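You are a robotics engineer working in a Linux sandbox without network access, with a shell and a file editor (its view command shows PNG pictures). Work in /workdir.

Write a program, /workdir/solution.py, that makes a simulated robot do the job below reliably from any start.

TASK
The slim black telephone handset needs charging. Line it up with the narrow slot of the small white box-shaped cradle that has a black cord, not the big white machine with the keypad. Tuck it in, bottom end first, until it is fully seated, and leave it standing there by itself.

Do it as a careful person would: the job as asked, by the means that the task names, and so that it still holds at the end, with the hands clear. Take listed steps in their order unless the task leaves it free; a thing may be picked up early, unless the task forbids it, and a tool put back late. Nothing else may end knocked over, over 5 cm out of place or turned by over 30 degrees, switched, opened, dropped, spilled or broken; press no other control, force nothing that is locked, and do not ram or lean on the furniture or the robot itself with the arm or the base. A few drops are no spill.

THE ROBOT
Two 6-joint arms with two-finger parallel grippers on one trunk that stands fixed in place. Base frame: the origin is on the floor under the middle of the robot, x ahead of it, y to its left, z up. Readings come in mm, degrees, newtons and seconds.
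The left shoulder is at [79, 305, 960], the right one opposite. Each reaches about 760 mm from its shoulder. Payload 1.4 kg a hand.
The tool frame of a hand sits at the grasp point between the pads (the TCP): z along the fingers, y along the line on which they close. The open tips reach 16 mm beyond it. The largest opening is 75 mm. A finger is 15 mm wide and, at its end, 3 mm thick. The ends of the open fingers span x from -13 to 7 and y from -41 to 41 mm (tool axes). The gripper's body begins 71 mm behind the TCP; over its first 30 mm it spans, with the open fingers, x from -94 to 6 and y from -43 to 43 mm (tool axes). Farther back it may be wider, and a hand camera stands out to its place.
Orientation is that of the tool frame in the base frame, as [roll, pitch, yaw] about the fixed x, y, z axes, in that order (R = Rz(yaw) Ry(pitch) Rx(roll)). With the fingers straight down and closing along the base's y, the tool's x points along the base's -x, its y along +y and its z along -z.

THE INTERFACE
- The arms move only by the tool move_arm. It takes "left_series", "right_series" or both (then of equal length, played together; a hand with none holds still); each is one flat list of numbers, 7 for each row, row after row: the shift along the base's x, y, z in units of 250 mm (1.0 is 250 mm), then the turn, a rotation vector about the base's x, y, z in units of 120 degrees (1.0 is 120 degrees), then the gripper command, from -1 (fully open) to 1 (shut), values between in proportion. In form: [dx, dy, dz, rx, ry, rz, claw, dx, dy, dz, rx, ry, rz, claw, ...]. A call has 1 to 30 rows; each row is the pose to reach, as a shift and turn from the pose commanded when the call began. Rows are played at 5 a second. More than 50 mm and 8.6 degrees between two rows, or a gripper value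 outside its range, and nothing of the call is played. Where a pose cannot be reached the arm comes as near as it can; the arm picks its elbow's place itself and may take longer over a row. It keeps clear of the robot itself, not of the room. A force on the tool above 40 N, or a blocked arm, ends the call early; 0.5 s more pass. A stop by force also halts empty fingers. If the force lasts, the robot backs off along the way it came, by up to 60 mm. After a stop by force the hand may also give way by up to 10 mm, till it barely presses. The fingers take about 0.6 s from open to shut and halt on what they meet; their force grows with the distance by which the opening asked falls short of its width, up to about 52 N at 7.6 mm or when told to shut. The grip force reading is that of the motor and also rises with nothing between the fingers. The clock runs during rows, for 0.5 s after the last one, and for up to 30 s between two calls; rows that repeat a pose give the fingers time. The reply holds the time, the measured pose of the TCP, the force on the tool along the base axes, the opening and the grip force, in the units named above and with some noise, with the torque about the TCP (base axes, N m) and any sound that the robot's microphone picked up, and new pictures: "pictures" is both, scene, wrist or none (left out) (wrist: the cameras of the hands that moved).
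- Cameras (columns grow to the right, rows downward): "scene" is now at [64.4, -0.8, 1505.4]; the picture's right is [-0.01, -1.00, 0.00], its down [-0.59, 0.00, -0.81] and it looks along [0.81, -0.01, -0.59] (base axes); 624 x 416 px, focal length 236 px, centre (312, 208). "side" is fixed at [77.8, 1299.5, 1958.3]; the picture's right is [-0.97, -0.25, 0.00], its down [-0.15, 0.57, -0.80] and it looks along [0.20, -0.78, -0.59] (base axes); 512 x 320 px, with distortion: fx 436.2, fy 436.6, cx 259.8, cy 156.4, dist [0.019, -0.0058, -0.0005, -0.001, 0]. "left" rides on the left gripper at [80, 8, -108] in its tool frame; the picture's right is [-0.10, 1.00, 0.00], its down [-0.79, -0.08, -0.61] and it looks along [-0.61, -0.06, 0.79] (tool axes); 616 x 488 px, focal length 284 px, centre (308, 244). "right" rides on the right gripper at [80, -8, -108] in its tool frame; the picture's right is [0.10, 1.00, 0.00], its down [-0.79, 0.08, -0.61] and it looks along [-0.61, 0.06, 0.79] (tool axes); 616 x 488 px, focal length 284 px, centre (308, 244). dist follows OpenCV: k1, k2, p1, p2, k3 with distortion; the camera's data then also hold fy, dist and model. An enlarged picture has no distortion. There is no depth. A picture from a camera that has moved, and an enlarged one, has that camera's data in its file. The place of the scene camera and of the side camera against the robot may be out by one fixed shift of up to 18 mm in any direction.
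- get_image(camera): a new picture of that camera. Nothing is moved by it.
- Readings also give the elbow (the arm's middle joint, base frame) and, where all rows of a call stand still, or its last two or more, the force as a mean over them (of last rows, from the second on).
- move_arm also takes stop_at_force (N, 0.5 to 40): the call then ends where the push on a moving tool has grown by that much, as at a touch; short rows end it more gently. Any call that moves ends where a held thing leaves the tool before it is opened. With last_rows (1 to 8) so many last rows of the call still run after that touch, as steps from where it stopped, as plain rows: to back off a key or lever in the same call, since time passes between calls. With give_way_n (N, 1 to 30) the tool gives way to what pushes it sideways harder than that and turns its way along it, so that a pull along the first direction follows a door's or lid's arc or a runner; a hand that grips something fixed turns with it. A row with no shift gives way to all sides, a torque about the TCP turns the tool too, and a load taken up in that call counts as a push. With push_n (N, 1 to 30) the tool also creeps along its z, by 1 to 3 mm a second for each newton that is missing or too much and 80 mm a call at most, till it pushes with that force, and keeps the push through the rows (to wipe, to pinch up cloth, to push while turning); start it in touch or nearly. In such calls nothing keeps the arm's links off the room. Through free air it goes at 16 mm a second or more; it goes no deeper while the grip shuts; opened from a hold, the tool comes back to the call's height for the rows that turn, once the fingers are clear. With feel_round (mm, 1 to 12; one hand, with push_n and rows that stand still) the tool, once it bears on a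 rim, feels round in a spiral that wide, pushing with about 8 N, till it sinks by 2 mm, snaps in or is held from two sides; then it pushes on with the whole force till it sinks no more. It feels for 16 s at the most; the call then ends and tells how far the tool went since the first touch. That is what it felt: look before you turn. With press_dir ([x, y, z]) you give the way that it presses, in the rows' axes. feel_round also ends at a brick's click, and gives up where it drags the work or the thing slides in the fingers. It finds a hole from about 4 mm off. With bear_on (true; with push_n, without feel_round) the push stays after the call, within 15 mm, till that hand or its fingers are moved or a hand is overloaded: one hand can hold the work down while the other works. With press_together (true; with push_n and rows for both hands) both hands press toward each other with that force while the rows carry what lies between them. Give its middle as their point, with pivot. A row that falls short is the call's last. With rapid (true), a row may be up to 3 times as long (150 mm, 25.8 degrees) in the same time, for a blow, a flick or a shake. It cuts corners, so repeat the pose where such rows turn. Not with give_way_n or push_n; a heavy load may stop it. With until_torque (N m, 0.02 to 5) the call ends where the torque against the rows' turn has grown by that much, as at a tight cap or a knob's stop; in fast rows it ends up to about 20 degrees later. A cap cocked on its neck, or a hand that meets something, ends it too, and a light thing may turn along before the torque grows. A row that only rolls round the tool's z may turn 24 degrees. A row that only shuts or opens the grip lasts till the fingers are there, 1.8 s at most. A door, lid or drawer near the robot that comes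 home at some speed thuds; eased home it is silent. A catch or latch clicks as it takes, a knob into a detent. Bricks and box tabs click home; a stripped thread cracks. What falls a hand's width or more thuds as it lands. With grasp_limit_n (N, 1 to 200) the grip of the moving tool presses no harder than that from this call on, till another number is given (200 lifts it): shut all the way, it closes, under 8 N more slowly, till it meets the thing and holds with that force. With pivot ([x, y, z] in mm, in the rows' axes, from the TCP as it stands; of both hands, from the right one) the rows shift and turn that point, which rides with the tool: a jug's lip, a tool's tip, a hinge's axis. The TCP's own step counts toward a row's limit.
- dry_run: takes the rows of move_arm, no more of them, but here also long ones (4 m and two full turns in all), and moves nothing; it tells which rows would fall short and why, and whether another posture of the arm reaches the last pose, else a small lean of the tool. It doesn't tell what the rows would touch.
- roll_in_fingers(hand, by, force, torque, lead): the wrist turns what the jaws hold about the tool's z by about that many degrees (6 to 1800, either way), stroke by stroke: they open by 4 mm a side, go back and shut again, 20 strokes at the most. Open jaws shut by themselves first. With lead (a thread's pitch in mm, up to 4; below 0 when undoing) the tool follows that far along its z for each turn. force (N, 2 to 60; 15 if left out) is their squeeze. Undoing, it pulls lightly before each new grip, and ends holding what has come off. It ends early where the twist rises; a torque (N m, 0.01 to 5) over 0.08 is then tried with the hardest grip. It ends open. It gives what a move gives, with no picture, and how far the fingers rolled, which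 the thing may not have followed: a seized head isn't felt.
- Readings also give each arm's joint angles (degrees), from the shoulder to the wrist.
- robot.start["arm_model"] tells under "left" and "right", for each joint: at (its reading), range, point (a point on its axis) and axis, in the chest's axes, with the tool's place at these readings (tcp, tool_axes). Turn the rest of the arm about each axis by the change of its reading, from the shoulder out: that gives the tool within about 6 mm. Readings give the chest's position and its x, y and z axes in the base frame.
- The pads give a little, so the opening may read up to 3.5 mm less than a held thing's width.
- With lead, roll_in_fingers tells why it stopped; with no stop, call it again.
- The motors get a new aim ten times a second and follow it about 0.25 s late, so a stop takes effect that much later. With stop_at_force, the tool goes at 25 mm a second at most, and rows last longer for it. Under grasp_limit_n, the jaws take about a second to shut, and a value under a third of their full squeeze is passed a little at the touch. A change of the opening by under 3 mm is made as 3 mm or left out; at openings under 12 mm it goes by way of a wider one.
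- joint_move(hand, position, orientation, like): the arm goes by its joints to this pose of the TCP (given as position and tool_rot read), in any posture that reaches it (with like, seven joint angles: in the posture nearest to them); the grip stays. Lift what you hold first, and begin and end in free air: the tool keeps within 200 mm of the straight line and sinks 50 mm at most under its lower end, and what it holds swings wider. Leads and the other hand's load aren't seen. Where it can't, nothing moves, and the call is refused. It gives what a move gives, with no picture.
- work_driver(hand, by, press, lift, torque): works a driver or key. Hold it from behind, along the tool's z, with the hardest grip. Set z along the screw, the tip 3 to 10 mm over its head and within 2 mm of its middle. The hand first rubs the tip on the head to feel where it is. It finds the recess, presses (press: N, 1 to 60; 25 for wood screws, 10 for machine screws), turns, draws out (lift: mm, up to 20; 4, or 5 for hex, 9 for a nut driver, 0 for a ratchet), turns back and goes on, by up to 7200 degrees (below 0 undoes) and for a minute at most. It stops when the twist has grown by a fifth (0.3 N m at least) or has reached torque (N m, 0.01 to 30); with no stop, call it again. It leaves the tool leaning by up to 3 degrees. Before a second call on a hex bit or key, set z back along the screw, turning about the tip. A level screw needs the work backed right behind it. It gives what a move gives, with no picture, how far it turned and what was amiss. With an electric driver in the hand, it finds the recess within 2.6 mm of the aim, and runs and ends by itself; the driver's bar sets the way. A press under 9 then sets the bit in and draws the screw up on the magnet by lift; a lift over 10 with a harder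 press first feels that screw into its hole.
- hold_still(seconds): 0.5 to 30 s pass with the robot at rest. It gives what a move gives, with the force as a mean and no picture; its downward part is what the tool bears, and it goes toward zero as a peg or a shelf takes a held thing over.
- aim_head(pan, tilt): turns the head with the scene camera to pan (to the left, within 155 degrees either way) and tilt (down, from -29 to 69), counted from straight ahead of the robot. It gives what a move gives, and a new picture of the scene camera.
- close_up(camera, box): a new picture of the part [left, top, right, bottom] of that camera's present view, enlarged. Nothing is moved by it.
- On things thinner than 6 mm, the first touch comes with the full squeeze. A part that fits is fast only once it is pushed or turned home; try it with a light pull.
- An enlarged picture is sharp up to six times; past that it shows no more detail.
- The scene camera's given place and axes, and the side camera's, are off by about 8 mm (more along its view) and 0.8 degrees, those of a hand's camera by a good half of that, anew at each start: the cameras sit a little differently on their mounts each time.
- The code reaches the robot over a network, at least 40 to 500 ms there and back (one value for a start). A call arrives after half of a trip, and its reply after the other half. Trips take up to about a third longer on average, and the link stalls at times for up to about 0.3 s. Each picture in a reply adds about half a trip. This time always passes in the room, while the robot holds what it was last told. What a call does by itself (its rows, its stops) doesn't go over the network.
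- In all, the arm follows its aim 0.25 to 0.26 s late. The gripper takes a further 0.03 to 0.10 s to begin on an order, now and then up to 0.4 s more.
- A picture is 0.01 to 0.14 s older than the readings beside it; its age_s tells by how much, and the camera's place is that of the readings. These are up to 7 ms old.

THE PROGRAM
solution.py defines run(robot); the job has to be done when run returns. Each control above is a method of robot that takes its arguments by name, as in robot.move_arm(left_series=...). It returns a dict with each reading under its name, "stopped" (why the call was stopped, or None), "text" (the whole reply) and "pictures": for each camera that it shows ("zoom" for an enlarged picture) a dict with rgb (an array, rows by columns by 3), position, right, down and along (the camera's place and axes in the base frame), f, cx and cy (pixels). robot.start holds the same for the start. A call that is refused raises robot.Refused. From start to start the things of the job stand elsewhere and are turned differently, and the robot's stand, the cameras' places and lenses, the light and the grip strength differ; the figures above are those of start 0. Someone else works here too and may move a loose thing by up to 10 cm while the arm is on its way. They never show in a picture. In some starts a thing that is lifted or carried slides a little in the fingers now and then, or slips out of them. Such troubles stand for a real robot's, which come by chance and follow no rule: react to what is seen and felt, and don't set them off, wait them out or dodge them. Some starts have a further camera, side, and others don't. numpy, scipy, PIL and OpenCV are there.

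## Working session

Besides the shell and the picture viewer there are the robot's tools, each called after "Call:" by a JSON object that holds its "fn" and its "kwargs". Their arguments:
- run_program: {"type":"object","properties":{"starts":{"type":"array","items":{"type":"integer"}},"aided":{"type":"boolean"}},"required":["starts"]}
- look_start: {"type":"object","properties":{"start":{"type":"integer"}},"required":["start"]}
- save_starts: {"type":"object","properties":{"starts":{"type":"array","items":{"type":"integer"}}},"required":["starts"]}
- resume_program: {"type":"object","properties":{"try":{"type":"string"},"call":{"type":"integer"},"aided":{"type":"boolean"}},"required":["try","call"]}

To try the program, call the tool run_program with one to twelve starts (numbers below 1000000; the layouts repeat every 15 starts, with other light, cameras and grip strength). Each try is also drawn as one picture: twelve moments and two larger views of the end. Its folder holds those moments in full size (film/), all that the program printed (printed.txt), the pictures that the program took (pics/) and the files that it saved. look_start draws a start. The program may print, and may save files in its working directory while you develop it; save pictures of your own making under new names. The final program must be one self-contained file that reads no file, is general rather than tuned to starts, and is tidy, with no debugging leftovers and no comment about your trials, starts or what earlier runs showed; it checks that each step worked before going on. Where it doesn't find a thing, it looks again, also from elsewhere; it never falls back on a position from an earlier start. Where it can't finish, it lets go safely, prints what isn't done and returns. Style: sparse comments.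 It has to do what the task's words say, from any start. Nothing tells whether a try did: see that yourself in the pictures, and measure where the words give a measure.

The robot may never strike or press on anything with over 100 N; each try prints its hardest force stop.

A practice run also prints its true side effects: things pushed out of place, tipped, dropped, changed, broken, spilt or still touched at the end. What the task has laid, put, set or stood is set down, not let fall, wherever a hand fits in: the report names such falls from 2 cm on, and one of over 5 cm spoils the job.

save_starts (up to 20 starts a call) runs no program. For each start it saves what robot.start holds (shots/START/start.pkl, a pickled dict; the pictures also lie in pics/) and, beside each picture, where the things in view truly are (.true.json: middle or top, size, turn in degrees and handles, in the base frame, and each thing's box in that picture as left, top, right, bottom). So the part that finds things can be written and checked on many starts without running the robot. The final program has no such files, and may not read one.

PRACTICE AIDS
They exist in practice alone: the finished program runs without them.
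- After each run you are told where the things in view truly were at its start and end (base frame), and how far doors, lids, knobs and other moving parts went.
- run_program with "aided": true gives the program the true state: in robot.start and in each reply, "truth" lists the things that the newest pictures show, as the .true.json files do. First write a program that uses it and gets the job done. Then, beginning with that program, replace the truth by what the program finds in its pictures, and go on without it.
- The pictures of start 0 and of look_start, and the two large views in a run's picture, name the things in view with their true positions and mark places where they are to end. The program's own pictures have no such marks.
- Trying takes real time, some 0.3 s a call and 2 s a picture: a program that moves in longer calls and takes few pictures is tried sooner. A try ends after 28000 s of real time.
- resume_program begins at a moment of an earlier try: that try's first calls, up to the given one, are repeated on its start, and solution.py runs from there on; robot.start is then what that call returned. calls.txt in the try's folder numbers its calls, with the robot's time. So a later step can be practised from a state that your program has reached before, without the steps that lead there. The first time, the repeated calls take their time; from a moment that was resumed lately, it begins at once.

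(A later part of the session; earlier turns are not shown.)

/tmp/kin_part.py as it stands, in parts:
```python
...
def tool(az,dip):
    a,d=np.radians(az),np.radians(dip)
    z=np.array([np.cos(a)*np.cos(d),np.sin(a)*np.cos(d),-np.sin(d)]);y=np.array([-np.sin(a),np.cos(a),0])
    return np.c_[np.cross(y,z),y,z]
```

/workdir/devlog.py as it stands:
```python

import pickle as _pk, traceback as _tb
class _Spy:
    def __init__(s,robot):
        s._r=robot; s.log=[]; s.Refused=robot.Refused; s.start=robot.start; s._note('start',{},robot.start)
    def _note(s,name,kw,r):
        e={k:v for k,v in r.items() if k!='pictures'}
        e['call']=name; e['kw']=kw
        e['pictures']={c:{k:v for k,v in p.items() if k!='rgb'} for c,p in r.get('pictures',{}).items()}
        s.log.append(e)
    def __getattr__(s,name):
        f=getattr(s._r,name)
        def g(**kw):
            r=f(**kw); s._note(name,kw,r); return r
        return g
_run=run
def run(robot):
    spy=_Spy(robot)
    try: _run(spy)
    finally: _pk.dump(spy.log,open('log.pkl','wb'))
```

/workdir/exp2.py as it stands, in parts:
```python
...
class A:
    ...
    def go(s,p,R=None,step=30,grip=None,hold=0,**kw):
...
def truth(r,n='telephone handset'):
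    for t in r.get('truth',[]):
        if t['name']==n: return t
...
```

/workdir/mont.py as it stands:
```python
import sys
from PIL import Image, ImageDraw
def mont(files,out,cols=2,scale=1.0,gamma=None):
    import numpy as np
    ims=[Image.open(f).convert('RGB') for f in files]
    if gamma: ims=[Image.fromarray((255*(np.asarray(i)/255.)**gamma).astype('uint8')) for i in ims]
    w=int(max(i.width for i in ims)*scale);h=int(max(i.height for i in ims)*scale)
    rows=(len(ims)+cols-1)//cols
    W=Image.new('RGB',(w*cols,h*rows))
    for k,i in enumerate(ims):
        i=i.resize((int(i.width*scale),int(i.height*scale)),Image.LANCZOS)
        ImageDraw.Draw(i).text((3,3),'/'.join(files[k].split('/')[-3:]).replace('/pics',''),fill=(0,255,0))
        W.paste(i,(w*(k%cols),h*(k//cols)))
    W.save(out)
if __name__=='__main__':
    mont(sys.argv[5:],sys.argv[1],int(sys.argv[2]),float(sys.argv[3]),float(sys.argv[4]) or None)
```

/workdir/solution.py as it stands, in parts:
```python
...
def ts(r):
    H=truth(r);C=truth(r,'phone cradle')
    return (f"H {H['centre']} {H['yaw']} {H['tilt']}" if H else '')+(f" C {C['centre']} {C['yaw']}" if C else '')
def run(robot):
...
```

```bash
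cd /workdir; cat > data.py <<'E'
import pickle,glob,os,re,numpy as np
from PIL import Image
from scipy.spatial.transform import Rotation as Rot
def load(run):
    log=pickle.load(open(f'{run}/log.pkl','rb'))
    files={}
    for f in sorted(glob.glob(f'{run}/pics/*.png')):
        m=re.match(r'(\d+)_(\w+)\.png',os.path.basename(f))
        files.setdefault(m.group(2),[]).append(f)
    for e in log:
        for c,p in e['pictures'].items():
            p['file']=files[c].pop(0) if files.get(c) else None
    return log
def pic(p):
    p=dict(p); p['rgb']=np.asarray(Image.open(p['file']).convert('RGB')); return p
def tr(e,n='telephone handset'):
    for t in e.get('truth',[]):
        if t['name']==n: return t
def pose(e,side): return np.array(e[side+'_position']),Rot.from_euler('xyz',e[side+'_tool_rot'],degrees=True).as_matrix()
E
python3 -c "
from data import *
L=load('runs/004_start5')
for i,e in enumerate(L):
    H=tr(e)
    print(i,e['call'],e.get('clock'),e.get('right_position'),e.get('right_tool_rot'),H and (H['centre'],H['tilt'],H['foot_top_z']),[os.path.basename(p['file']) for p in e['pictures'].values()])
print(L[-2]['text'])
"
```

```text
0 start 0.0 [309.4, -299.1, 886.1] [-180.0, 1.1, -179.2] ([698.0, -158.0, 1005.0], 0, [915.0, 1095.0]) ['000_scene.png', '000_right.png', '000_left.png', '000_side.png']
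1 aim_head 1.4 [309.5, -299.0, 886.1] [-180.0, 1.1, -179.2] ([698.0, -158.0, 1005.0], 0, [915.0, 1095.0]) ['001_scene.png']
2 close_up None None None ([698.0, -158.0, 1005.0], 0, [915.0, 1095.0]) ['002_zoom.png']
3 close_up None None None ([698.0, -158.0, 1005.0], 0, [915.0, 1095.0]) ['003_zoom.png']
4 close_up None None None ([698.0, -158.0, 1005.0], 0, [915.0, 1095.0]) ['004_zoom.png']
5 close_up None None None ([698.0, -158.0, 1005.0], 0, [915.0, 1095.0]) ['005_zoom.png']
6 move_arm 6.9 [309.9, -299.1, 995.4] [-180.0, 0.3, -179.2] ([698.0, -158.0, 1005.0], 0, [915.0, 1095.0]) []
7 move_arm 10.0 [328.7, -298.7, 1201.2] [-179.9, 54.5, 179.9] ([698.0, -158.0, 1005.0], 0, [915.0, 1095.0]) []
8 move_arm 13.3 [627.3, -158.2, 1193.9] [178.8, 71.9, 178.0] ([698.0, -158.0, 1005.0], 0, [915.0, 1095.0]) []
9 move_arm 14.6 [631.1, -155.9, 1134.3] [-178.4, 68.7, -179.3] ([698.0, -158.0, 1005.0], 0, [915.0, 1095.0]) ['011_right.png']
10 close_up None None None ([698.0, -158.0, 1005.0], 0, [915.0, 1095.0]) ['012_zoom.png']
11 move_arm 16.9 [640.9, -155.5, 1050.9] [-179.9, 69.9, 179.0] ([698.0, -158.0, 1005.0], 0, [915.0, 1095.0]) ['013_right.png']
12 move_arm 18.2 [641.5, -158.3, 1050.4] [179.9, 69.8, 178.8] ([698.0, -158.0, 1005.0], 0, [915.0, 1095.0]) []
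13 move_arm 19.9 [697.6, -156.7, 1060.7] [177.1, 71.7, 175.9] ([698.0, -158.0, 1005.0], 0, [915.0, 1095.0]) []
14 move_arm 21.0 [698.6, -157.5, 1052.4] [-178.7, 70.3, -179.5] ([698.0, -158.0, 1005.0], 0, [915.0, 1095.0]) ['017_right.png']
15 move_arm 23.8 [699.1, -157.0, 1051.1] [-179.4, 69.9, -180.0] ([698.0, -161.0, 1006.0], 4, [915.0, 1097.0]) ['018_right.png']
16 close_up None None None ([698.0, -161.0, 1006.0], 4, [915.0, 1097.0]) ['019_zoom.png']
17 move_arm 26.5 [695.2, -160.1, 1103.5] [-178.5, 68.5, -179.4] ([687.0, -166.0, 1033.0], 7, [940.0, 1126.0]) ['020_right.png']
18 close_up None None None ([688.0, -166.0, 1045.0], 5, [953.0, 1137.0]) ['022_zoom.png']
19 move_arm 29.5 [602.5, -210.1, 1103.7] [-179.2, 68.1, -179.8] ([612.0, -210.0, 1095.0], 4, [1004.0, 1187.0]) []
20 move_arm 30.6 [591.8, -208.6, 1102.9] [-179.4, 68.9, -179.4] ([591.0, -214.0, 1057.0], 3, [966.0, 1148.0]) ['024_right.png']
21 close_up None None None ([591.0, -214.0, 1057.0], 3, [966.0, 1148.0]) ['025_zoom.png']
22 move_arm 32.5 [597.5, -205.1, 1111.5] [178.9, 71.5, 179.2] ([599.0, -210.0, 1066.0], 3, [975.0, 1157.0]) []
23 close_up None None None ([599.0, -210.0, 1066.0], 3, [975.0, 1157.0]) ['028_zoom.png']
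24 move_arm 34.2 [599.2, -204.2, 1106.5] [179.3, 71.1, 179.6] ([600.0, -210.0, 1061.0], 3, [970.0, 1153.0]) []
25 close_up None None None ([600.0, -210.0, 1061.0], 3, [970.0, 1152.0]) ['030_zoom.png']
26 move_arm 36.8 [598.7, -204.3, 1089.1] [-179.2, 69.7, -179.3] ([598.0, -209.0, 1044.0], 3, [954.0, 1135.0]) []
27 move_arm 38.8 [598.2, -203.9, 1074.5] [-179.4, 69.5, -179.3] ([598.0, -209.0, 1030.0], 3, [939.0, 1121.0]) []
28 move_arm 40.7 [600.3, -202.9, 1063.3] [178.9, 71.1, 178.9] ([601.0, -208.0, 1018.0], 3, [927.0, 1109.0]) []
29 close_up None None None ([601.0, -208.0, 1018.0], 3, [927.0, 1109.0]) ['035_zoom.png']
30 move_arm 43.8 [601.6, -203.1, 1065.3] [178.8, 71.7, 178.6] ([603.0, -212.0, 1017.0], 0, [927.0, 1107.0]) ['036_right.png']
31 move_arm 45.5 [531.7, -204.5, 1058.3] [179.7, 70.7, 179.9] ([603.0, -212.0, 1017.0], 0, [927.0, 1107.0]) ['038_right.png']
32 move_arm 47.6 [482.6, -201.7, 1182.6] [179.2, 71.3, 179.1] ([603.0, -212.0, 1017.0], 0, [927.0, 1107.0]) []
33 close_up None None None ([603.0, -212.0, 1017.0], 0, [927.0, 1107.0]) ['040_zoom.png']
clock: 47.6
left_position: [306.4, 298.0, 885.6]
left_tool_rot: [-179.7, 0.2, 179.5]
left_contact_force: [0.7, 0.9, -0.7]
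left_moment: [0.0, 0.01, -0.02]
left_grip_width: 75.0
left_grasp_force: 0.1
left_joint angles: [0.3, 7.8, 0.0, 118.2, 53.8, 89.7, -0.2]
left_elbow: [115.9, 300.1, 1221.9]
right_position: [482.6, -201.7, 1182.6]
right_tool_rot: [179.2, 71.3, 179.1]
right_contact_force: [-1.4, -1.6, -4.2]
right_moment: [0.06, -0.11, 0.0]
right_grip_width: 75.0
right_grasp_force: 0.2
right_joint angles: [19.4, -7.1, 0.0, 92.3, 24.6, 108.4, 6.7]
right_elbow: [48.1, -303.9, 1222.1]
right joints allow a turn about the tool's z of: [110.0, -120.0]
chest position: [0.0, -0.1, 960.1]
chest axes: [[1.0, 0.0, 0.0], [0.0, 1.0, 0.0], [0.0, 0.0, 1.0]]
head pan, tilt: [-3.0, 43.9]
```

```bash
cd /workdir; sed -n '1,/^def run/p' exp2.py | head -n -1 > /tmp/a_part.py; cat > exp3.py <<'E'
def run(robot):
    st=robot.hold_still(seconds=0.5)
    a=A(robot,'right',st); a.grip=1
    h=np.array([698,-158,1050.]); R=tool(-1,20)
    def watch(n=7):
        out=[]
        for i in range(n):
            r=robot.move_arm(right_series=[0,0,0,0,0,0,1])
            H=truth(r); out.append((r['clock'],[int(x) for x in H['centre']],r['right_position'][2]))
        a.st=r
        print('  ',out)
    a.go(h+[0,0,65],R,step=15); watch()
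    a.go([600,-210,1115],tool(0,20),step=20); watch()
    a.go([690,-160,1115],tool(0,20),step=8); watch(4)
E
cat /tmp/kin_part.py /tmp/a_part.py exp3.py > solution.py
```

```text
(no output)
```

Call:
{"fn": "resume_program", "kwargs": {"try": "runs/004_start5", "call": 16, "aided": true}}

```text
start 5: the program ran to its end; ended at 54 s after 22 calls; force stops 0; side effects: black handset is still touched; picture: runs/005_start5/film.png
truly, at the start (base frame, mm): telephone handset middle [698.0, -158.0, 1005.0], turned 179.0 degrees; phone cradle slot top [600.0, -210.0, 926.0], turned 90.0 degrees; amber tumbler middle [435.0, 180.0, 965.0], turned -2.0 degrees; tissue box middle [530.0, 400.0, 1005.0], turned -88.0 degrees; trail mix pouch middle [530.0, 210.0, 1000.0], turned -35.0 degrees; phone cradle middle [600.0, -210.0, 935.0], turned 0.0 degrees; candy dish cover middle [440.0, 0.0, 945.0], turned -2.0 degrees; phone cradle cord middle [705.0, -284.0, 839.0]; phone cradle plug middle [700.0, -262.0, 800.0], turned 0.0 degrees; end cupboard left door middle [409.0, 340.0, 493.0], turned to 0.0 degrees (shut 0.0, open 100.0); glasses case middle [700.0, 170.0, 926.0], turned -80.0 degrees; glasses case lid middle [700.0, 170.0, 952.0], turned to -0.0 degrees (shut 0.0, open 105.0); recipe box middle [560.0, 640.0, 943.0], turned -90.0 degrees; recipe box lid middle [559.0, 640.0, 984.0], turned to -0.0 degrees (shut 0.0, open 105.0)
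truly, at the end (base frame, mm): telephone handset middle [689.0, -168.0, 1073.0], turned -177.0 degrees; phone cradle slot top [600.0, -210.0, 926.0], turned 90.0 degrees; amber tumbler middle [435.0, 180.0, 965.0], turned -2.0 degrees; phone cradle middle [600.0, -210.0, 935.0], turned 0.0 degrees; tissue box middle [530.0, 400.0, 1005.0], turned -88.0 degrees; trail mix pouch middle [530.0, 210.0, 1000.0], turned -35.0 degrees; answering machine middle [915.0, -160.0, 957.0], turned -90.0 degrees; phone cradle cord middle [705.0, -284.0, 839.0]; phone cradle plug middle [700.0, -262.0, 800.0], turned 0.0 degrees; mints pouch middle [895.0, 70.0, 1019.0], turned -90.0 degrees; candy dish cover middle [440.0, 0.0, 945.0], turned -2.0 degrees; odds basket middle [870.0, 100.0, 975.0], turned -90.0 degrees; toy flower middle [850.0, 138.0, 1043.0], turned -60.0 degrees; glasses case lid middle [700.0, 170.0, 952.0], turned to -0.0 degrees (shut 0.0, open 105.0); glasses case middle [700.0, 170.0, 926.0], turned -80.0 degrees; cork coaster middle [435.0, 680.0, 919.0], turned 9.0 degrees
truly, parts that move: end cupboard left door turns from 0 (shut) to 100 (open) degrees: 0 at the start, 0 to 0 on the way, 0 at the end; glasses case lid turns from 0 (shut) to 105 (open) degrees: -0 at the start, -0 to -0 on the way, -0 at the end; recipe box lid turns from 0 (shut) to 105 (open) degrees: -0 at the start, -0 to -0 on the way, -0 at the end
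go [ 698. -158. 1115.] err [ -2.2  -1.9 -12.7] [-0.6  1.6  0.2] F [-13.6, -3.2, -8.1] w 27.6 54.8 None t 27.9 H [688.0, -166.0, 1031.0] -178.0 7 C [600.0, -210.0, 935.0] 0.0
   [(29.0, [689, -165, 1051], 1098.3), (30.1, [689, -165, 1051], 1098.4), (31.3, [689, -165, 1051], 1098.5), (32.5, [689, -165, 1051], 1098.6), (33.6, [689, -165, 1051], 1098.7), (34.7, [689, -166, 1051], 1098.7), (35.8, [689, -166, 1051], 1098.8)]
go [ 600 -210 1115] err [ 2.8  0.8 -7.5] [-0.3  1.2 -0.4] F [8.6, 2.7, 2.5] w 27.6 54.9 None t 37.9 H [613.0, -210.0, 1103.0] -178.0 5 C [600.0, -210.0, 935.0] 0.0
   [(39.0, [601, -212, 1061], 1107.1), (40.2, [601, -212, 1061], 1107.0), (41.4, [601, -212, 1061], 1106.9), (42.5, [601, -212, 1061], 1106.8), (43.6, [601, -212, 1061], 1106.7), (44.7, [601, -212, 1061], 1106.6), (45.8, [601, -212, 1061], 1106.5)]
go [ 690 -160 1115] err [-0.6 -1.9  2.1] [ 0.  -0.6  0.5] F [-12.9, -4.0, -8.9] w 27.6 55.2 None t 49.3 H [689.0, -169.0, 1066.0] -177.0 3 C [600.0, -210.0, 935.0] 0.0
   [(50.4, [689, -168, 1073], 1120.2), (51.6, [689, -168, 1073], 1120.3), (52.7, [689, -168, 1073], 1120.5), (53.8, [689, -168, 1073], 1120.6)]
```

```bash
cd /workdir; python3 -c "
from data import *
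for s in (0,1,2,3,5,6):
    L=load(f'runs/004_start{s}')
    side='left' if s in(1,2) else 'right'
    out=[]
    for i,e in enumerate(L):
        H=tr(e)
        if e['call']=='move_arm' and e[side+'_grip_width']<40 and H:
            out.append('%d:%s e%d'%(i,np.round(np.array(H['centre'])-e[side+'_position']).astype(int).tolist(),e[side+'_joint angles'][3]))
    print(s,' '.join(out))
"
```

```text
0 15:[3, -5, -45] e81 17:[2, -3, -45] e63 19:[0, -2, -44] e41 20:[-1, -2, -45] e51 22:[1, -5, -46] e51 24:[2, -4, -46] e51 26:[1, -5, -45] e56 27:[1, -5, -45] e62 28:[2, -5, -45] e67
1 15:[0, -1, -46] e70 17:[-3, 0, -46] e54 19:[-3, 1, -47] e37 20:[-3, 0, -48] e42 22:[-4, -2, -49] e44 24:[-5, -3, -49] e44 26:[-5, -3, -48] e50 27:[-5, -2, -48] e55 28:[-3, -4, -49] e59
2 15:[2, 7, -45] e85 17:[0, 6, -44] e70 19:[4, 9, -44] e34 20:[4, 10, -45] e41 22:[4, 9, -45] e40 24:[5, 9, -45] e41 26:[5, 8, -45] e48 27:[5, 9, -45] e53 28:[5, 9, -45] e57
3 15:[1, -1, -44] e52 17:[-2, -1, -46] e28 19:[5, -2, -53] e113 20:[8, 0, -53] e114 22:[8, 0, -53] e118 24:[7, 0, -52] e118 26:[9, 0, -52] e121 27:[8, 1, -52] e123 28:[8, 0, -52] e125
5 15:[-1, -4, -45] e56 17:[-8, -6, -70] e34 19:[10, 0, -9] e82 20:[-1, -5, -46] e86 22:[2, -5, -46] e86 24:[1, -6, -46] e87 26:[-1, -5, -45] e89 27:[0, -5, -44] e92 28:[1, -5, -45] e95
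6 15:[5, -7, -45] e67 17:[3, -6, -45] e44 19:[3, -4, -45] e66 20:[4, -6, -45] e69 22:[4, -5, -45] e71 24:[3, -4, -44] e72 26:[3, -4, -44] e76 27:[4, -5, -45] e80 28:[5, -5, -45] e85
```

```bash
cd /workdir; python3 -c "
from data import *
import cv2
def proj(c,p):
    d=np.array(p,float)-c['position']; z=d@c['along']
    return np.array([c['cx']+c['f']*(d@c['right'])/z, c['cy']+c['f']*(d@c['down'])/z])
L=load('runs/004_start5')
ims=[]
for i in (15,17,20):
    p=pic(L[i]['pictures']['right']); im=(255*(p['rgb']/255.)**.7).astype('uint8').copy()
    for q in ((915,-160,957),(870,100,975),(895,70,1019),(850,138,1043)):
        cv2.circle(im,tuple(proj(p,q).astype(int).tolist()),4,(0,255,0),-1)
    ims.append(im)
Image.fromarray(np.hstack(ims)).save('/tmp/m.png')
"
```

```text
(no output)
```

View /tmp/m.png

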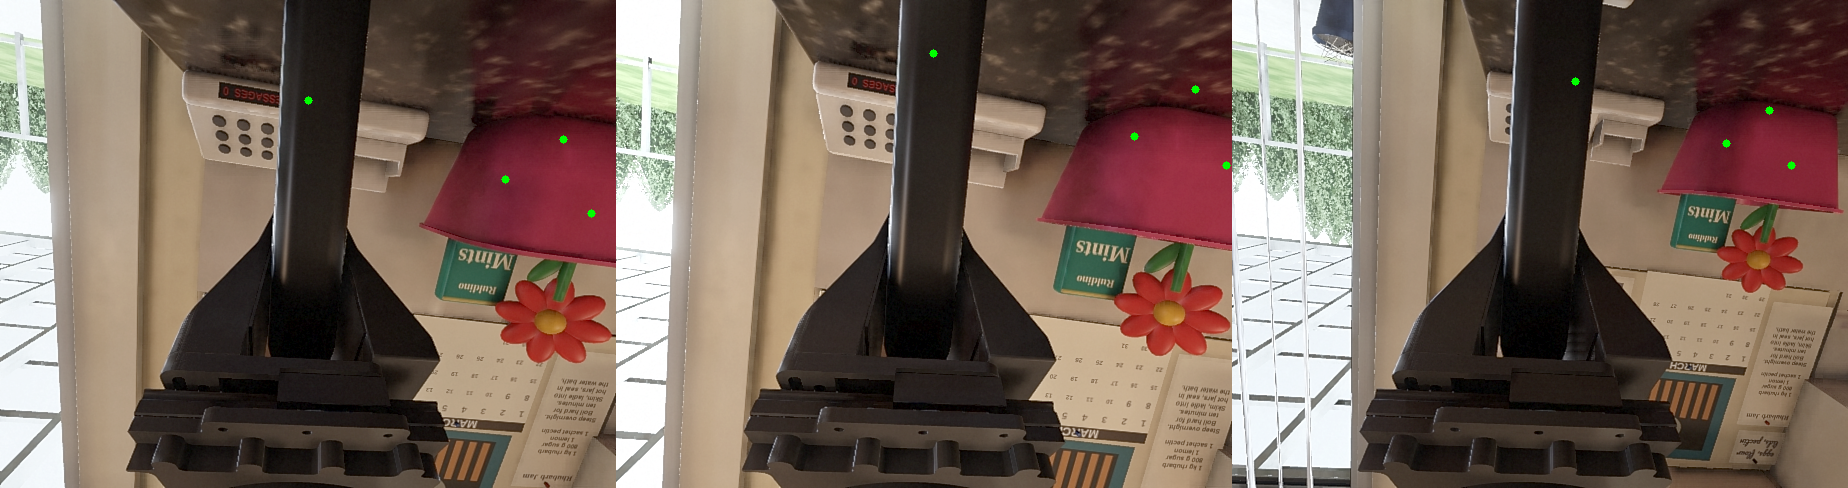

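```bash
cd /workdir; python3 -c "
from data import *
from mont import mont
F=[]
for s in (0,1,2,3,5,6):
    L=load(f'runs/004_start{s}')
    F.append(L[25]['pictures']['zoom']['file'])
mont(F,'/tmp/m.png',3,0.8,0.7)
"
```

```text
(no output)
```

View /tmp/m.png

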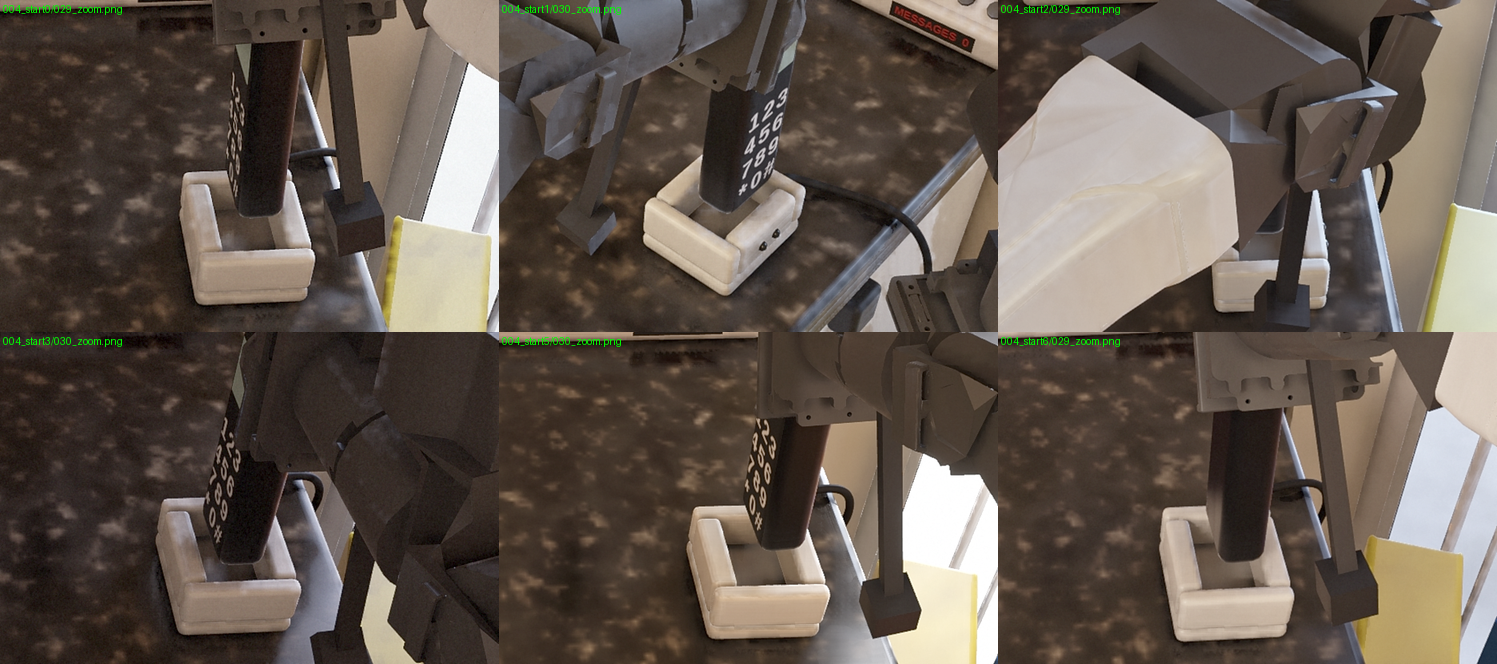

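```bash
cd /workdir; python3 -c "
from data import *
from mont import mont
F=[]
for s,i in ((0,2),(2,3),(5,2)):
    L=load(f'runs/004_start{s}')
    F.append(L[i]['pictures']['zoom']['file'])
for s in (0,2,5):
    L=load(f'runs/004_start{s}')
    F.append(L[5]['pictures']['zoom']['file'])
mont(F,'/tmp/m.png',3,1,0)
"
```

```text
(no output)
```

View /tmp/m.png

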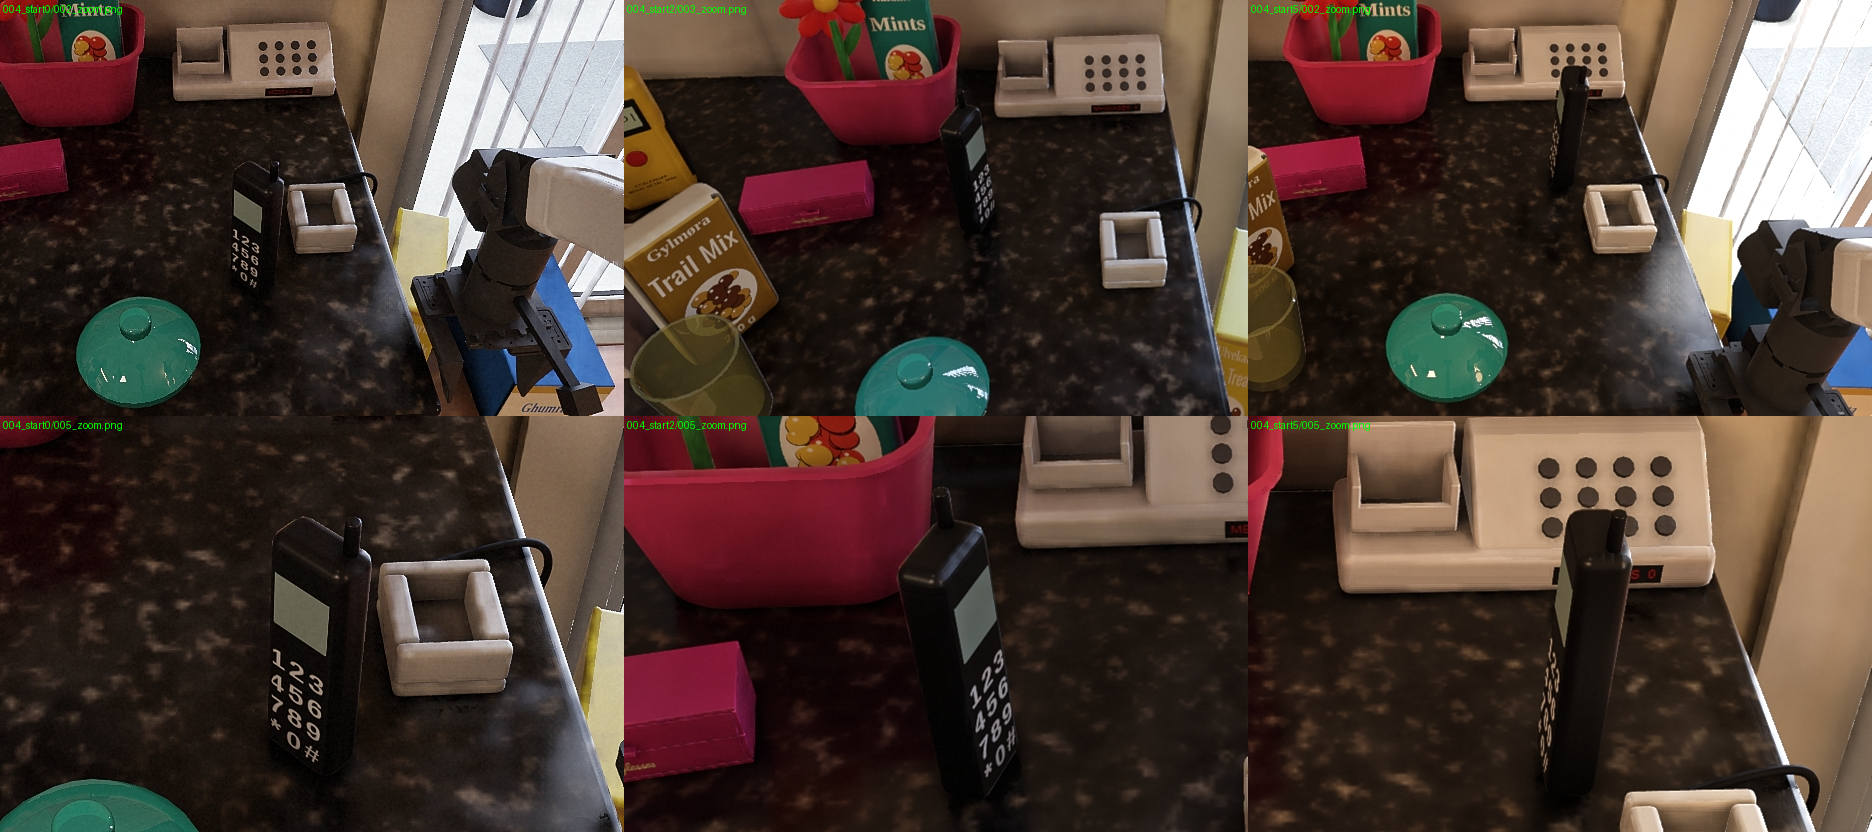

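```bash
cd /workdir; mkdir -p src; cat > src/a_geom.py <<'E'
"""Stand the black telephone handset in its small white charging cradle."""
import itertools

import cv2
import numpy as np
from scipy import ndimage
from scipy.spatial.transform import Rotation

UP = np.array([0.0, 0.0, 1.0])


def unit(v):
    v = np.asarray(v, float)
    return v / np.maximum(np.linalg.norm(v, axis=-1, keepdims=True), 1e-9)


def turn(rotvec):
    return Rotation.from_rotvec(rotvec, degrees=True).as_matrix()


def rotvec(R):
    return Rotation.from_matrix(R).as_rotvec(degrees=True)


def pose(R, p):
    """4x4 poses from rotations and positions, broadcast over leading axes."""
    R, p = np.asarray(R, float), np.asarray(p, float)
    T = np.zeros(np.broadcast_shapes(R.shape[:-2], p.shape[:-1]) + (4, 4))
    T[..., :3, :3], T[..., :3, 3], T[..., 3, 3] = R, p, 1
    return T


def shifted(T, d):
    return pose(T[..., :3, :3], T[..., :3, 3] + d)


def apply(T, points):
    return points @ np.swapaxes(T[..., :3, :3], -1, -2) + T[..., None, :3, 3]


def between(A, B, s):
    s = np.asarray(s, float)[:, None]
    R = turn(s * rotvec(B[:3, :3] @ A[:3, :3].T)) @ A[:3, :3]
    return pose(R, A[:3, 3] + s * (B[:3, 3] - A[:3, 3]))


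def pointing(azimuth, dip):
    """Tool rotation with level jaws and the fingers dipping below the horizon."""
    a, d = np.radians(azimuth), np.radians(dip)
    z = np.array([np.cos(a) * np.cos(d), np.sin(a) * np.cos(d), -np.sin(d)])
    y = np.array([-np.sin(a), np.cos(a), 0])
    return np.c_[np.cross(y, z), y, z]


def heading(v):
    return np.degrees(np.arctan2(v[1], v[0]))


def gap(points, a, b):
    """Distance of points from the segments a-b."""
    ab = b - a
    s = np.clip(((points - a) * ab).sum(-1) / np.maximum((ab * ab).sum(-1), 1e-9), 0, 1)
    return np.linalg.norm(points - a - s[..., None] * ab, axis=-1)


E
cat > src/b_kin.py <<'E'
class Kinematics:
    def __init__(self, start, side):
        model = start["arm_model"][side]
        axes, origin = np.array(start["chest axes"]), np.array(start["chest position"])
        self.used = [i for i, a in enumerate(model["axis"]) if np.linalg.norm(a) > 0.5]
        self.zero = np.array(model["at"])[self.used]
        self.low, self.high = np.array(model["range"])[self.used].T
        self.points = np.array(model["point"])[self.used] @ axes + origin
        self.axes = unit(np.array(model["axis"])[self.used] @ axes)
        self.tool = pose(turn(rotvec((np.array(model["tool_axes"]) @ axes).T)),
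                         np.array(model["tcp"]) @ axes + origin)

    def forward(self, q):
        """Tool poses, joint points and joint axes for rows of joint angles."""
        T = np.tile(np.eye(4), (len(q), 1, 1))
        points, axes = [], []
        for i, (p, a) in enumerate(zip(self.points, self.axes)):
            points.append(T[:, :3, :3] @ p + T[:, :3, 3])
            axes.append(T[:, :3, :3] @ a)
            R = turn((q[:, i] - self.zero[i])[:, None] * a)
            T = T @ pose(R, p - R @ p)
        return T @ self.tool, np.stack(points, 1), np.stack(axes, 1)

    def solve(self, goals):
        """Joint angles, and the degrees left to the nearest limit (below 0: out of reach)."""
        shape, goals = goals.shape[:-2], goals.reshape(-1, 4, 4)
        q = np.tile([0.0, 30, 90, 0, 90, 0], (len(goals), 1))
        q[:, 0] = self.axes[0, 2] * np.degrees(np.arctan2(*(goals[:, :2, 3] - self.points[0, :2]).T[::-1]))
        miss, busy = np.zeros(len(goals)), np.arange(len(goals))
        for _ in range(25):
            T, points, axes = self.forward(q[busy])
            twist = np.radians(rotvec(goals[busy, :3, :3] @ T[:, :3, :3].transpose(0, 2, 1)))
            error = np.c_[goals[busy, :3, 3] - T[:, :3, 3], 200 * twist]
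            miss[busy] = np.linalg.norm(error, axis=1)
            J = np.concatenate([np.cross(axes, T[:, None, :3, 3] - points), 200 * axes], 2)
            step = np.degrees(np.linalg.solve(J @ J.transpose(0, 2, 1) + 150 * np.eye(6), J @ error[..., None]))[..., 0]
            step *= np.minimum(1, 25 / np.maximum(np.abs(step).max(1, keepdims=True), 1e-9))
            q[busy] = np.clip(q[busy] + step, self.low, self.high)
            busy = busy[miss[busy] > 0.5]
            if not len(busy):
                break
        room = np.minimum(q - self.low, self.high - q).min(1)
        return q.reshape(shape + (6,)), np.where(miss < 2, room, -miss).reshape(shape)


E
cat > exp4.py <<'E'
import pickle,time
def proj(c,p):
    d=np.array(p,float)-c['position']; z=d@c['along']
    return np.array([c['cx']+c['f']*(d@c['right'])/z, c['cy']+c['f']*(d@c['down'])/z])
def truth(r,n='telephone handset'):
    for t in r.get('truth',[]):
        if t['name']==n: return t
def ts(r):
    H=truth(r);C=truth(r,'phone cradle')
    return (f"H {H['centre']} {H['yaw']} {H['tilt']}" if H else '')+(f" C {C['centre']} {C['yaw']}" if C else '')
S={}
class A:
    def __init__(s,robot,side): s.r=robot;s.side=side;s.grip=-1;s.kin=Kinematics(robot.start,side)
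    def pose(s):
        st=S['st']
        return pose(Rotation.from_euler('xyz',st[s.side+'_tool_rot'],degrees=True).as_matrix(),st[s.side+'_position'])
    def go(s,T,step=30,grip=None,hold=0,**kw):
        T0=s.pose()
        if grip is not None: s.grip=grip
        d=T[:3,3]-T0[:3,3]; w=rotvec(T[:3,:3]@T0[:3,:3].T)
        n=int(min(30-hold,max(1,np.ceil(max(np.linalg.norm(d)/step,np.linalg.norm(w)/(step/6))))))
        rows=[]
        for k in list(range(1,n+1))+[n]*hold:
            t=k/n; rows+=list(t*d/250)+list(t*w/120)+[s.grip]
        S['st']=r=s.r.move_arm(**{s.side+'_series':[float(x) for x in rows]},**kw)
        note(r)
        if r['stopped']: print('STOP',r['clock'],r['stopped'])
        return r
def note(r):
    for k,n in (('H','telephone handset'),('C','phone cradle')):
        if truth(r,n): S[k]=truth(r,n)
def stations(obs,C,phis):
    out=[]
    for phi in phis:
        c=[]
        for d,e,dl,dd in itertools.product((330,380,430,480),(25,32,40),(-25,0,25),(10,18)):
            cam=np.array(C['centre'])+[0,0,45]+d*pointing(phi,-e)[:,2]
            R=pointing(phi+180+dl,e+dd)
            c.append(pose(R,cam-R@[80,0,-108]))
        c=np.array(c); q,m=obs.kin.solve(c)
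        ok=(m>12)&(c[:,2,3]>1125)
        if ok.any(): out.append(c[np.argmax(ok)])
    return out
def run(robot):
    S['st']=robot.start
    arms={s:A(robot,s) for s in ('left','right')}
    r=robot.aim_head(pan=-3,tilt=44); cam=r['pictures']['scene']; note(r)
    def zoom(p,mm=110,c=None,name='scene'):
        c=c or cam
        u,v=proj(c,p); w=mm*c['f']/((p-c['position'])@c['along']); H,W=c['rgb'].shape[:2]; k=W/H
        r=robot.close_up(camera=name,box=[int(max(0,u-k*w)),int(max(0,v-w)),int(min(W,u+k*w)),int(min(H,v+w))]); note(r)
        return r
    zoom(np.array([560,-60,980.]),200); zoom(np.array([560,160,980.]),200)
    zoom(np.array(S['C']['centre']),85); zoom(np.array(S['H']['centre']),110)
    def plan(H,C,sides):
        best=None
        for side in sides:
            for az in (H['yaw'],H['yaw']+180):
                for dip in range(0,41,5):
                    m=arms[side].kin.solve(np.array([pose(pointing(a,dip),p) for p,a in ((np.r_[H['centre'][:2],1050],az),(np.r_[H['centre'][:2],1115],az),(np.r_[C['centre'][:2],1115],C['yaw']))]))[1].min()
                    if m>8 and (best is None or dip+min(m,35)>best[0]): best=(dip+min(m,35),side,(az+180)%360-180,dip,m)
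        return best
    H,C=S['H'],S['C']
    b=plan(H,C,arms); print(b)
    _,side,az,dip,_=b
    a=arms[side]; o=arms['left' if side=='right' else 'right']
    sg=1 if side=='right' else -1
    st=stations(o,C,[C['yaw']+sg*x for x in (105,120,135,150)])
    if len(st)<2: st=stations(o,C,[sg*x for x in (105,120,135,150)])
    print('stations',[np.round(s[:3,3]).tolist() for s in st])
    for m in (a,o):
        p=m.pose()[:3,3]
        m.go(pose(m.pose()[:3,:3],[p[0],p[1],max(p[2],1000)]))
        m.go(pose(pointing(0,40),[max(p[0],330),p[1],1200]))
    for k in range(3):
        h=np.r_[H['centre'][:2],1050.]
        R=pointing(az,dip); back=pointing(az,0)[:,2]
        a.go(pose(R,h+[0,0,140]-70*back))
        a.go(pose(R,h+[0,0,90]-70*back+np.r_[np.random.uniform(-15,15,2),0]),hold=3,pictures='wrist')
        if np.linalg.norm(np.array(S['H']['centre'])-H['centre'])<5: break
        print('MOVED',H,S['H'],S['st']['clock']); H=S['H']; zoom(np.array(H['centre']),110)
        b=plan(H,C,[side])
        if b is None: return
        _,side,az,dip,_=b
    a.go(pose(R,h-60*back),step=20,hold=3,pictures='wrist')
    if np.linalg.norm(np.array(S['H']['centre'])-H['centre'])>5: print('MOVED2',H,S['H'],S['st']['clock'])
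    H=S['H']; h=np.r_[H['centre'][:2],1050.]
    a.go(pose(R,h-55*back))
    a.go(pose(R,h),step=15); a.go(pose(R,h))
    a.go(a.pose(),grip=1,hold=5,pictures='wrist')
    def inhand(tag):
        H=S['H']; T=a.pose(); S.setdefault('ih',[]).append((tag,np.round(np.array(H['centre'])-T[:3,3]).astype(int).tolist(),H['tilt']))
        if S['st'][side+'_grip_width']<10 or H['tilt']>25:
            print('LOST',tag,S['st']['clock'],S['st']['stopped'],H,S['ih']); zoom(np.array(H['centre']),130); return True
    a.go(pose(R,h+[0,0,70]),step=10,hold=2)
    if inhand('lift'): return
    C=S['C']; c=np.r_[C['centre'][:2],1112.]; R=pointing(C['yaw'],dip)
    a.go(pose(R,c+[0,0,8]),step=15,hold=2)
    if inhand('over'): return
    a.go(pose(R,c+np.r_[np.random.uniform(-10,10,2),0]),hold=4,pictures='wrist')
    if inhand('hover'): return
    tgt=np.array(C['centre'])+[0,0,50.]
    zoom(tgt,100)
    for s in st[:1]+st[-1:]:
        r=o.go(s,hold=3,pictures='wrist'); zoom(tgt,100,r['pictures'][o.side],o.side)
        if inhand('obs'): return
    oc=r['pictures'][o.side]
    for i in range(2):
        a.go(pose(R,np.r_[a.pose()[:2,3]+np.array(C['centre'][:2])-S['H']['centre'][:2],1102]),hold=2)
        if inhand('aim'): return
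    for i in range(3):
        a.go(pose(R,a.pose()[:3,3]-[0,0,16]),step=5,hold=2)
        if inhand('down'): return
    zoom(tgt,100); zoom(tgt,100,oc,o.side)
    T=a.pose()
    a.go(T,grip=-1,hold=5)
    back=pointing(C['yaw'],0)[:,2]
    a.go(shifted(T,-70*back),pictures='wrist')
    a.go(shifted(T,-120*back+[0,0,120]))
    zoom(tgt+[0,0,30],120); zoom(tgt+[0,0,30],120,oc,o.side)
    print(' '.join(f'{t}{p}{k}' for t,p,k in S['ih']).replace(', ',','))
E
cat src/a_geom.py src/b_kin.py exp4.py devlog.py > solution.py; python3 -c "
import solution as s,pickle,time,numpy as np
d=pickle.load(open('shots/0/start.pkl','rb'))
class R: start=d
for side,sg,C in (('left',1,(600,-210,935)),('left',1,(550,-110,935)),('right',-1,(550,-60,935))):
    a=s.A(R,side); t=time.time()
    print([np.round(x[:3,3]) for x in s.stations(a,{'centre':C},[sg*x for x in (90,105,120,135,150)])],time.time()-t)
"
```

```text
[array([ 495.,  -28., 1144.]), array([ 402.,  -93., 1144.]), array([ 379., -148., 1144.])] 0.34528017044067383
[array([ 547.,  120., 1144.]), array([ 520.,   56., 1142.]), array([ 398.,  -38., 1142.]), array([ 384.,  -80., 1142.])] 0.33422303199768066
[array([ 520., -226., 1142.]), array([ 478., -212., 1142.]), array([ 441., -188., 1142.])] 0.35539960861206055
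```

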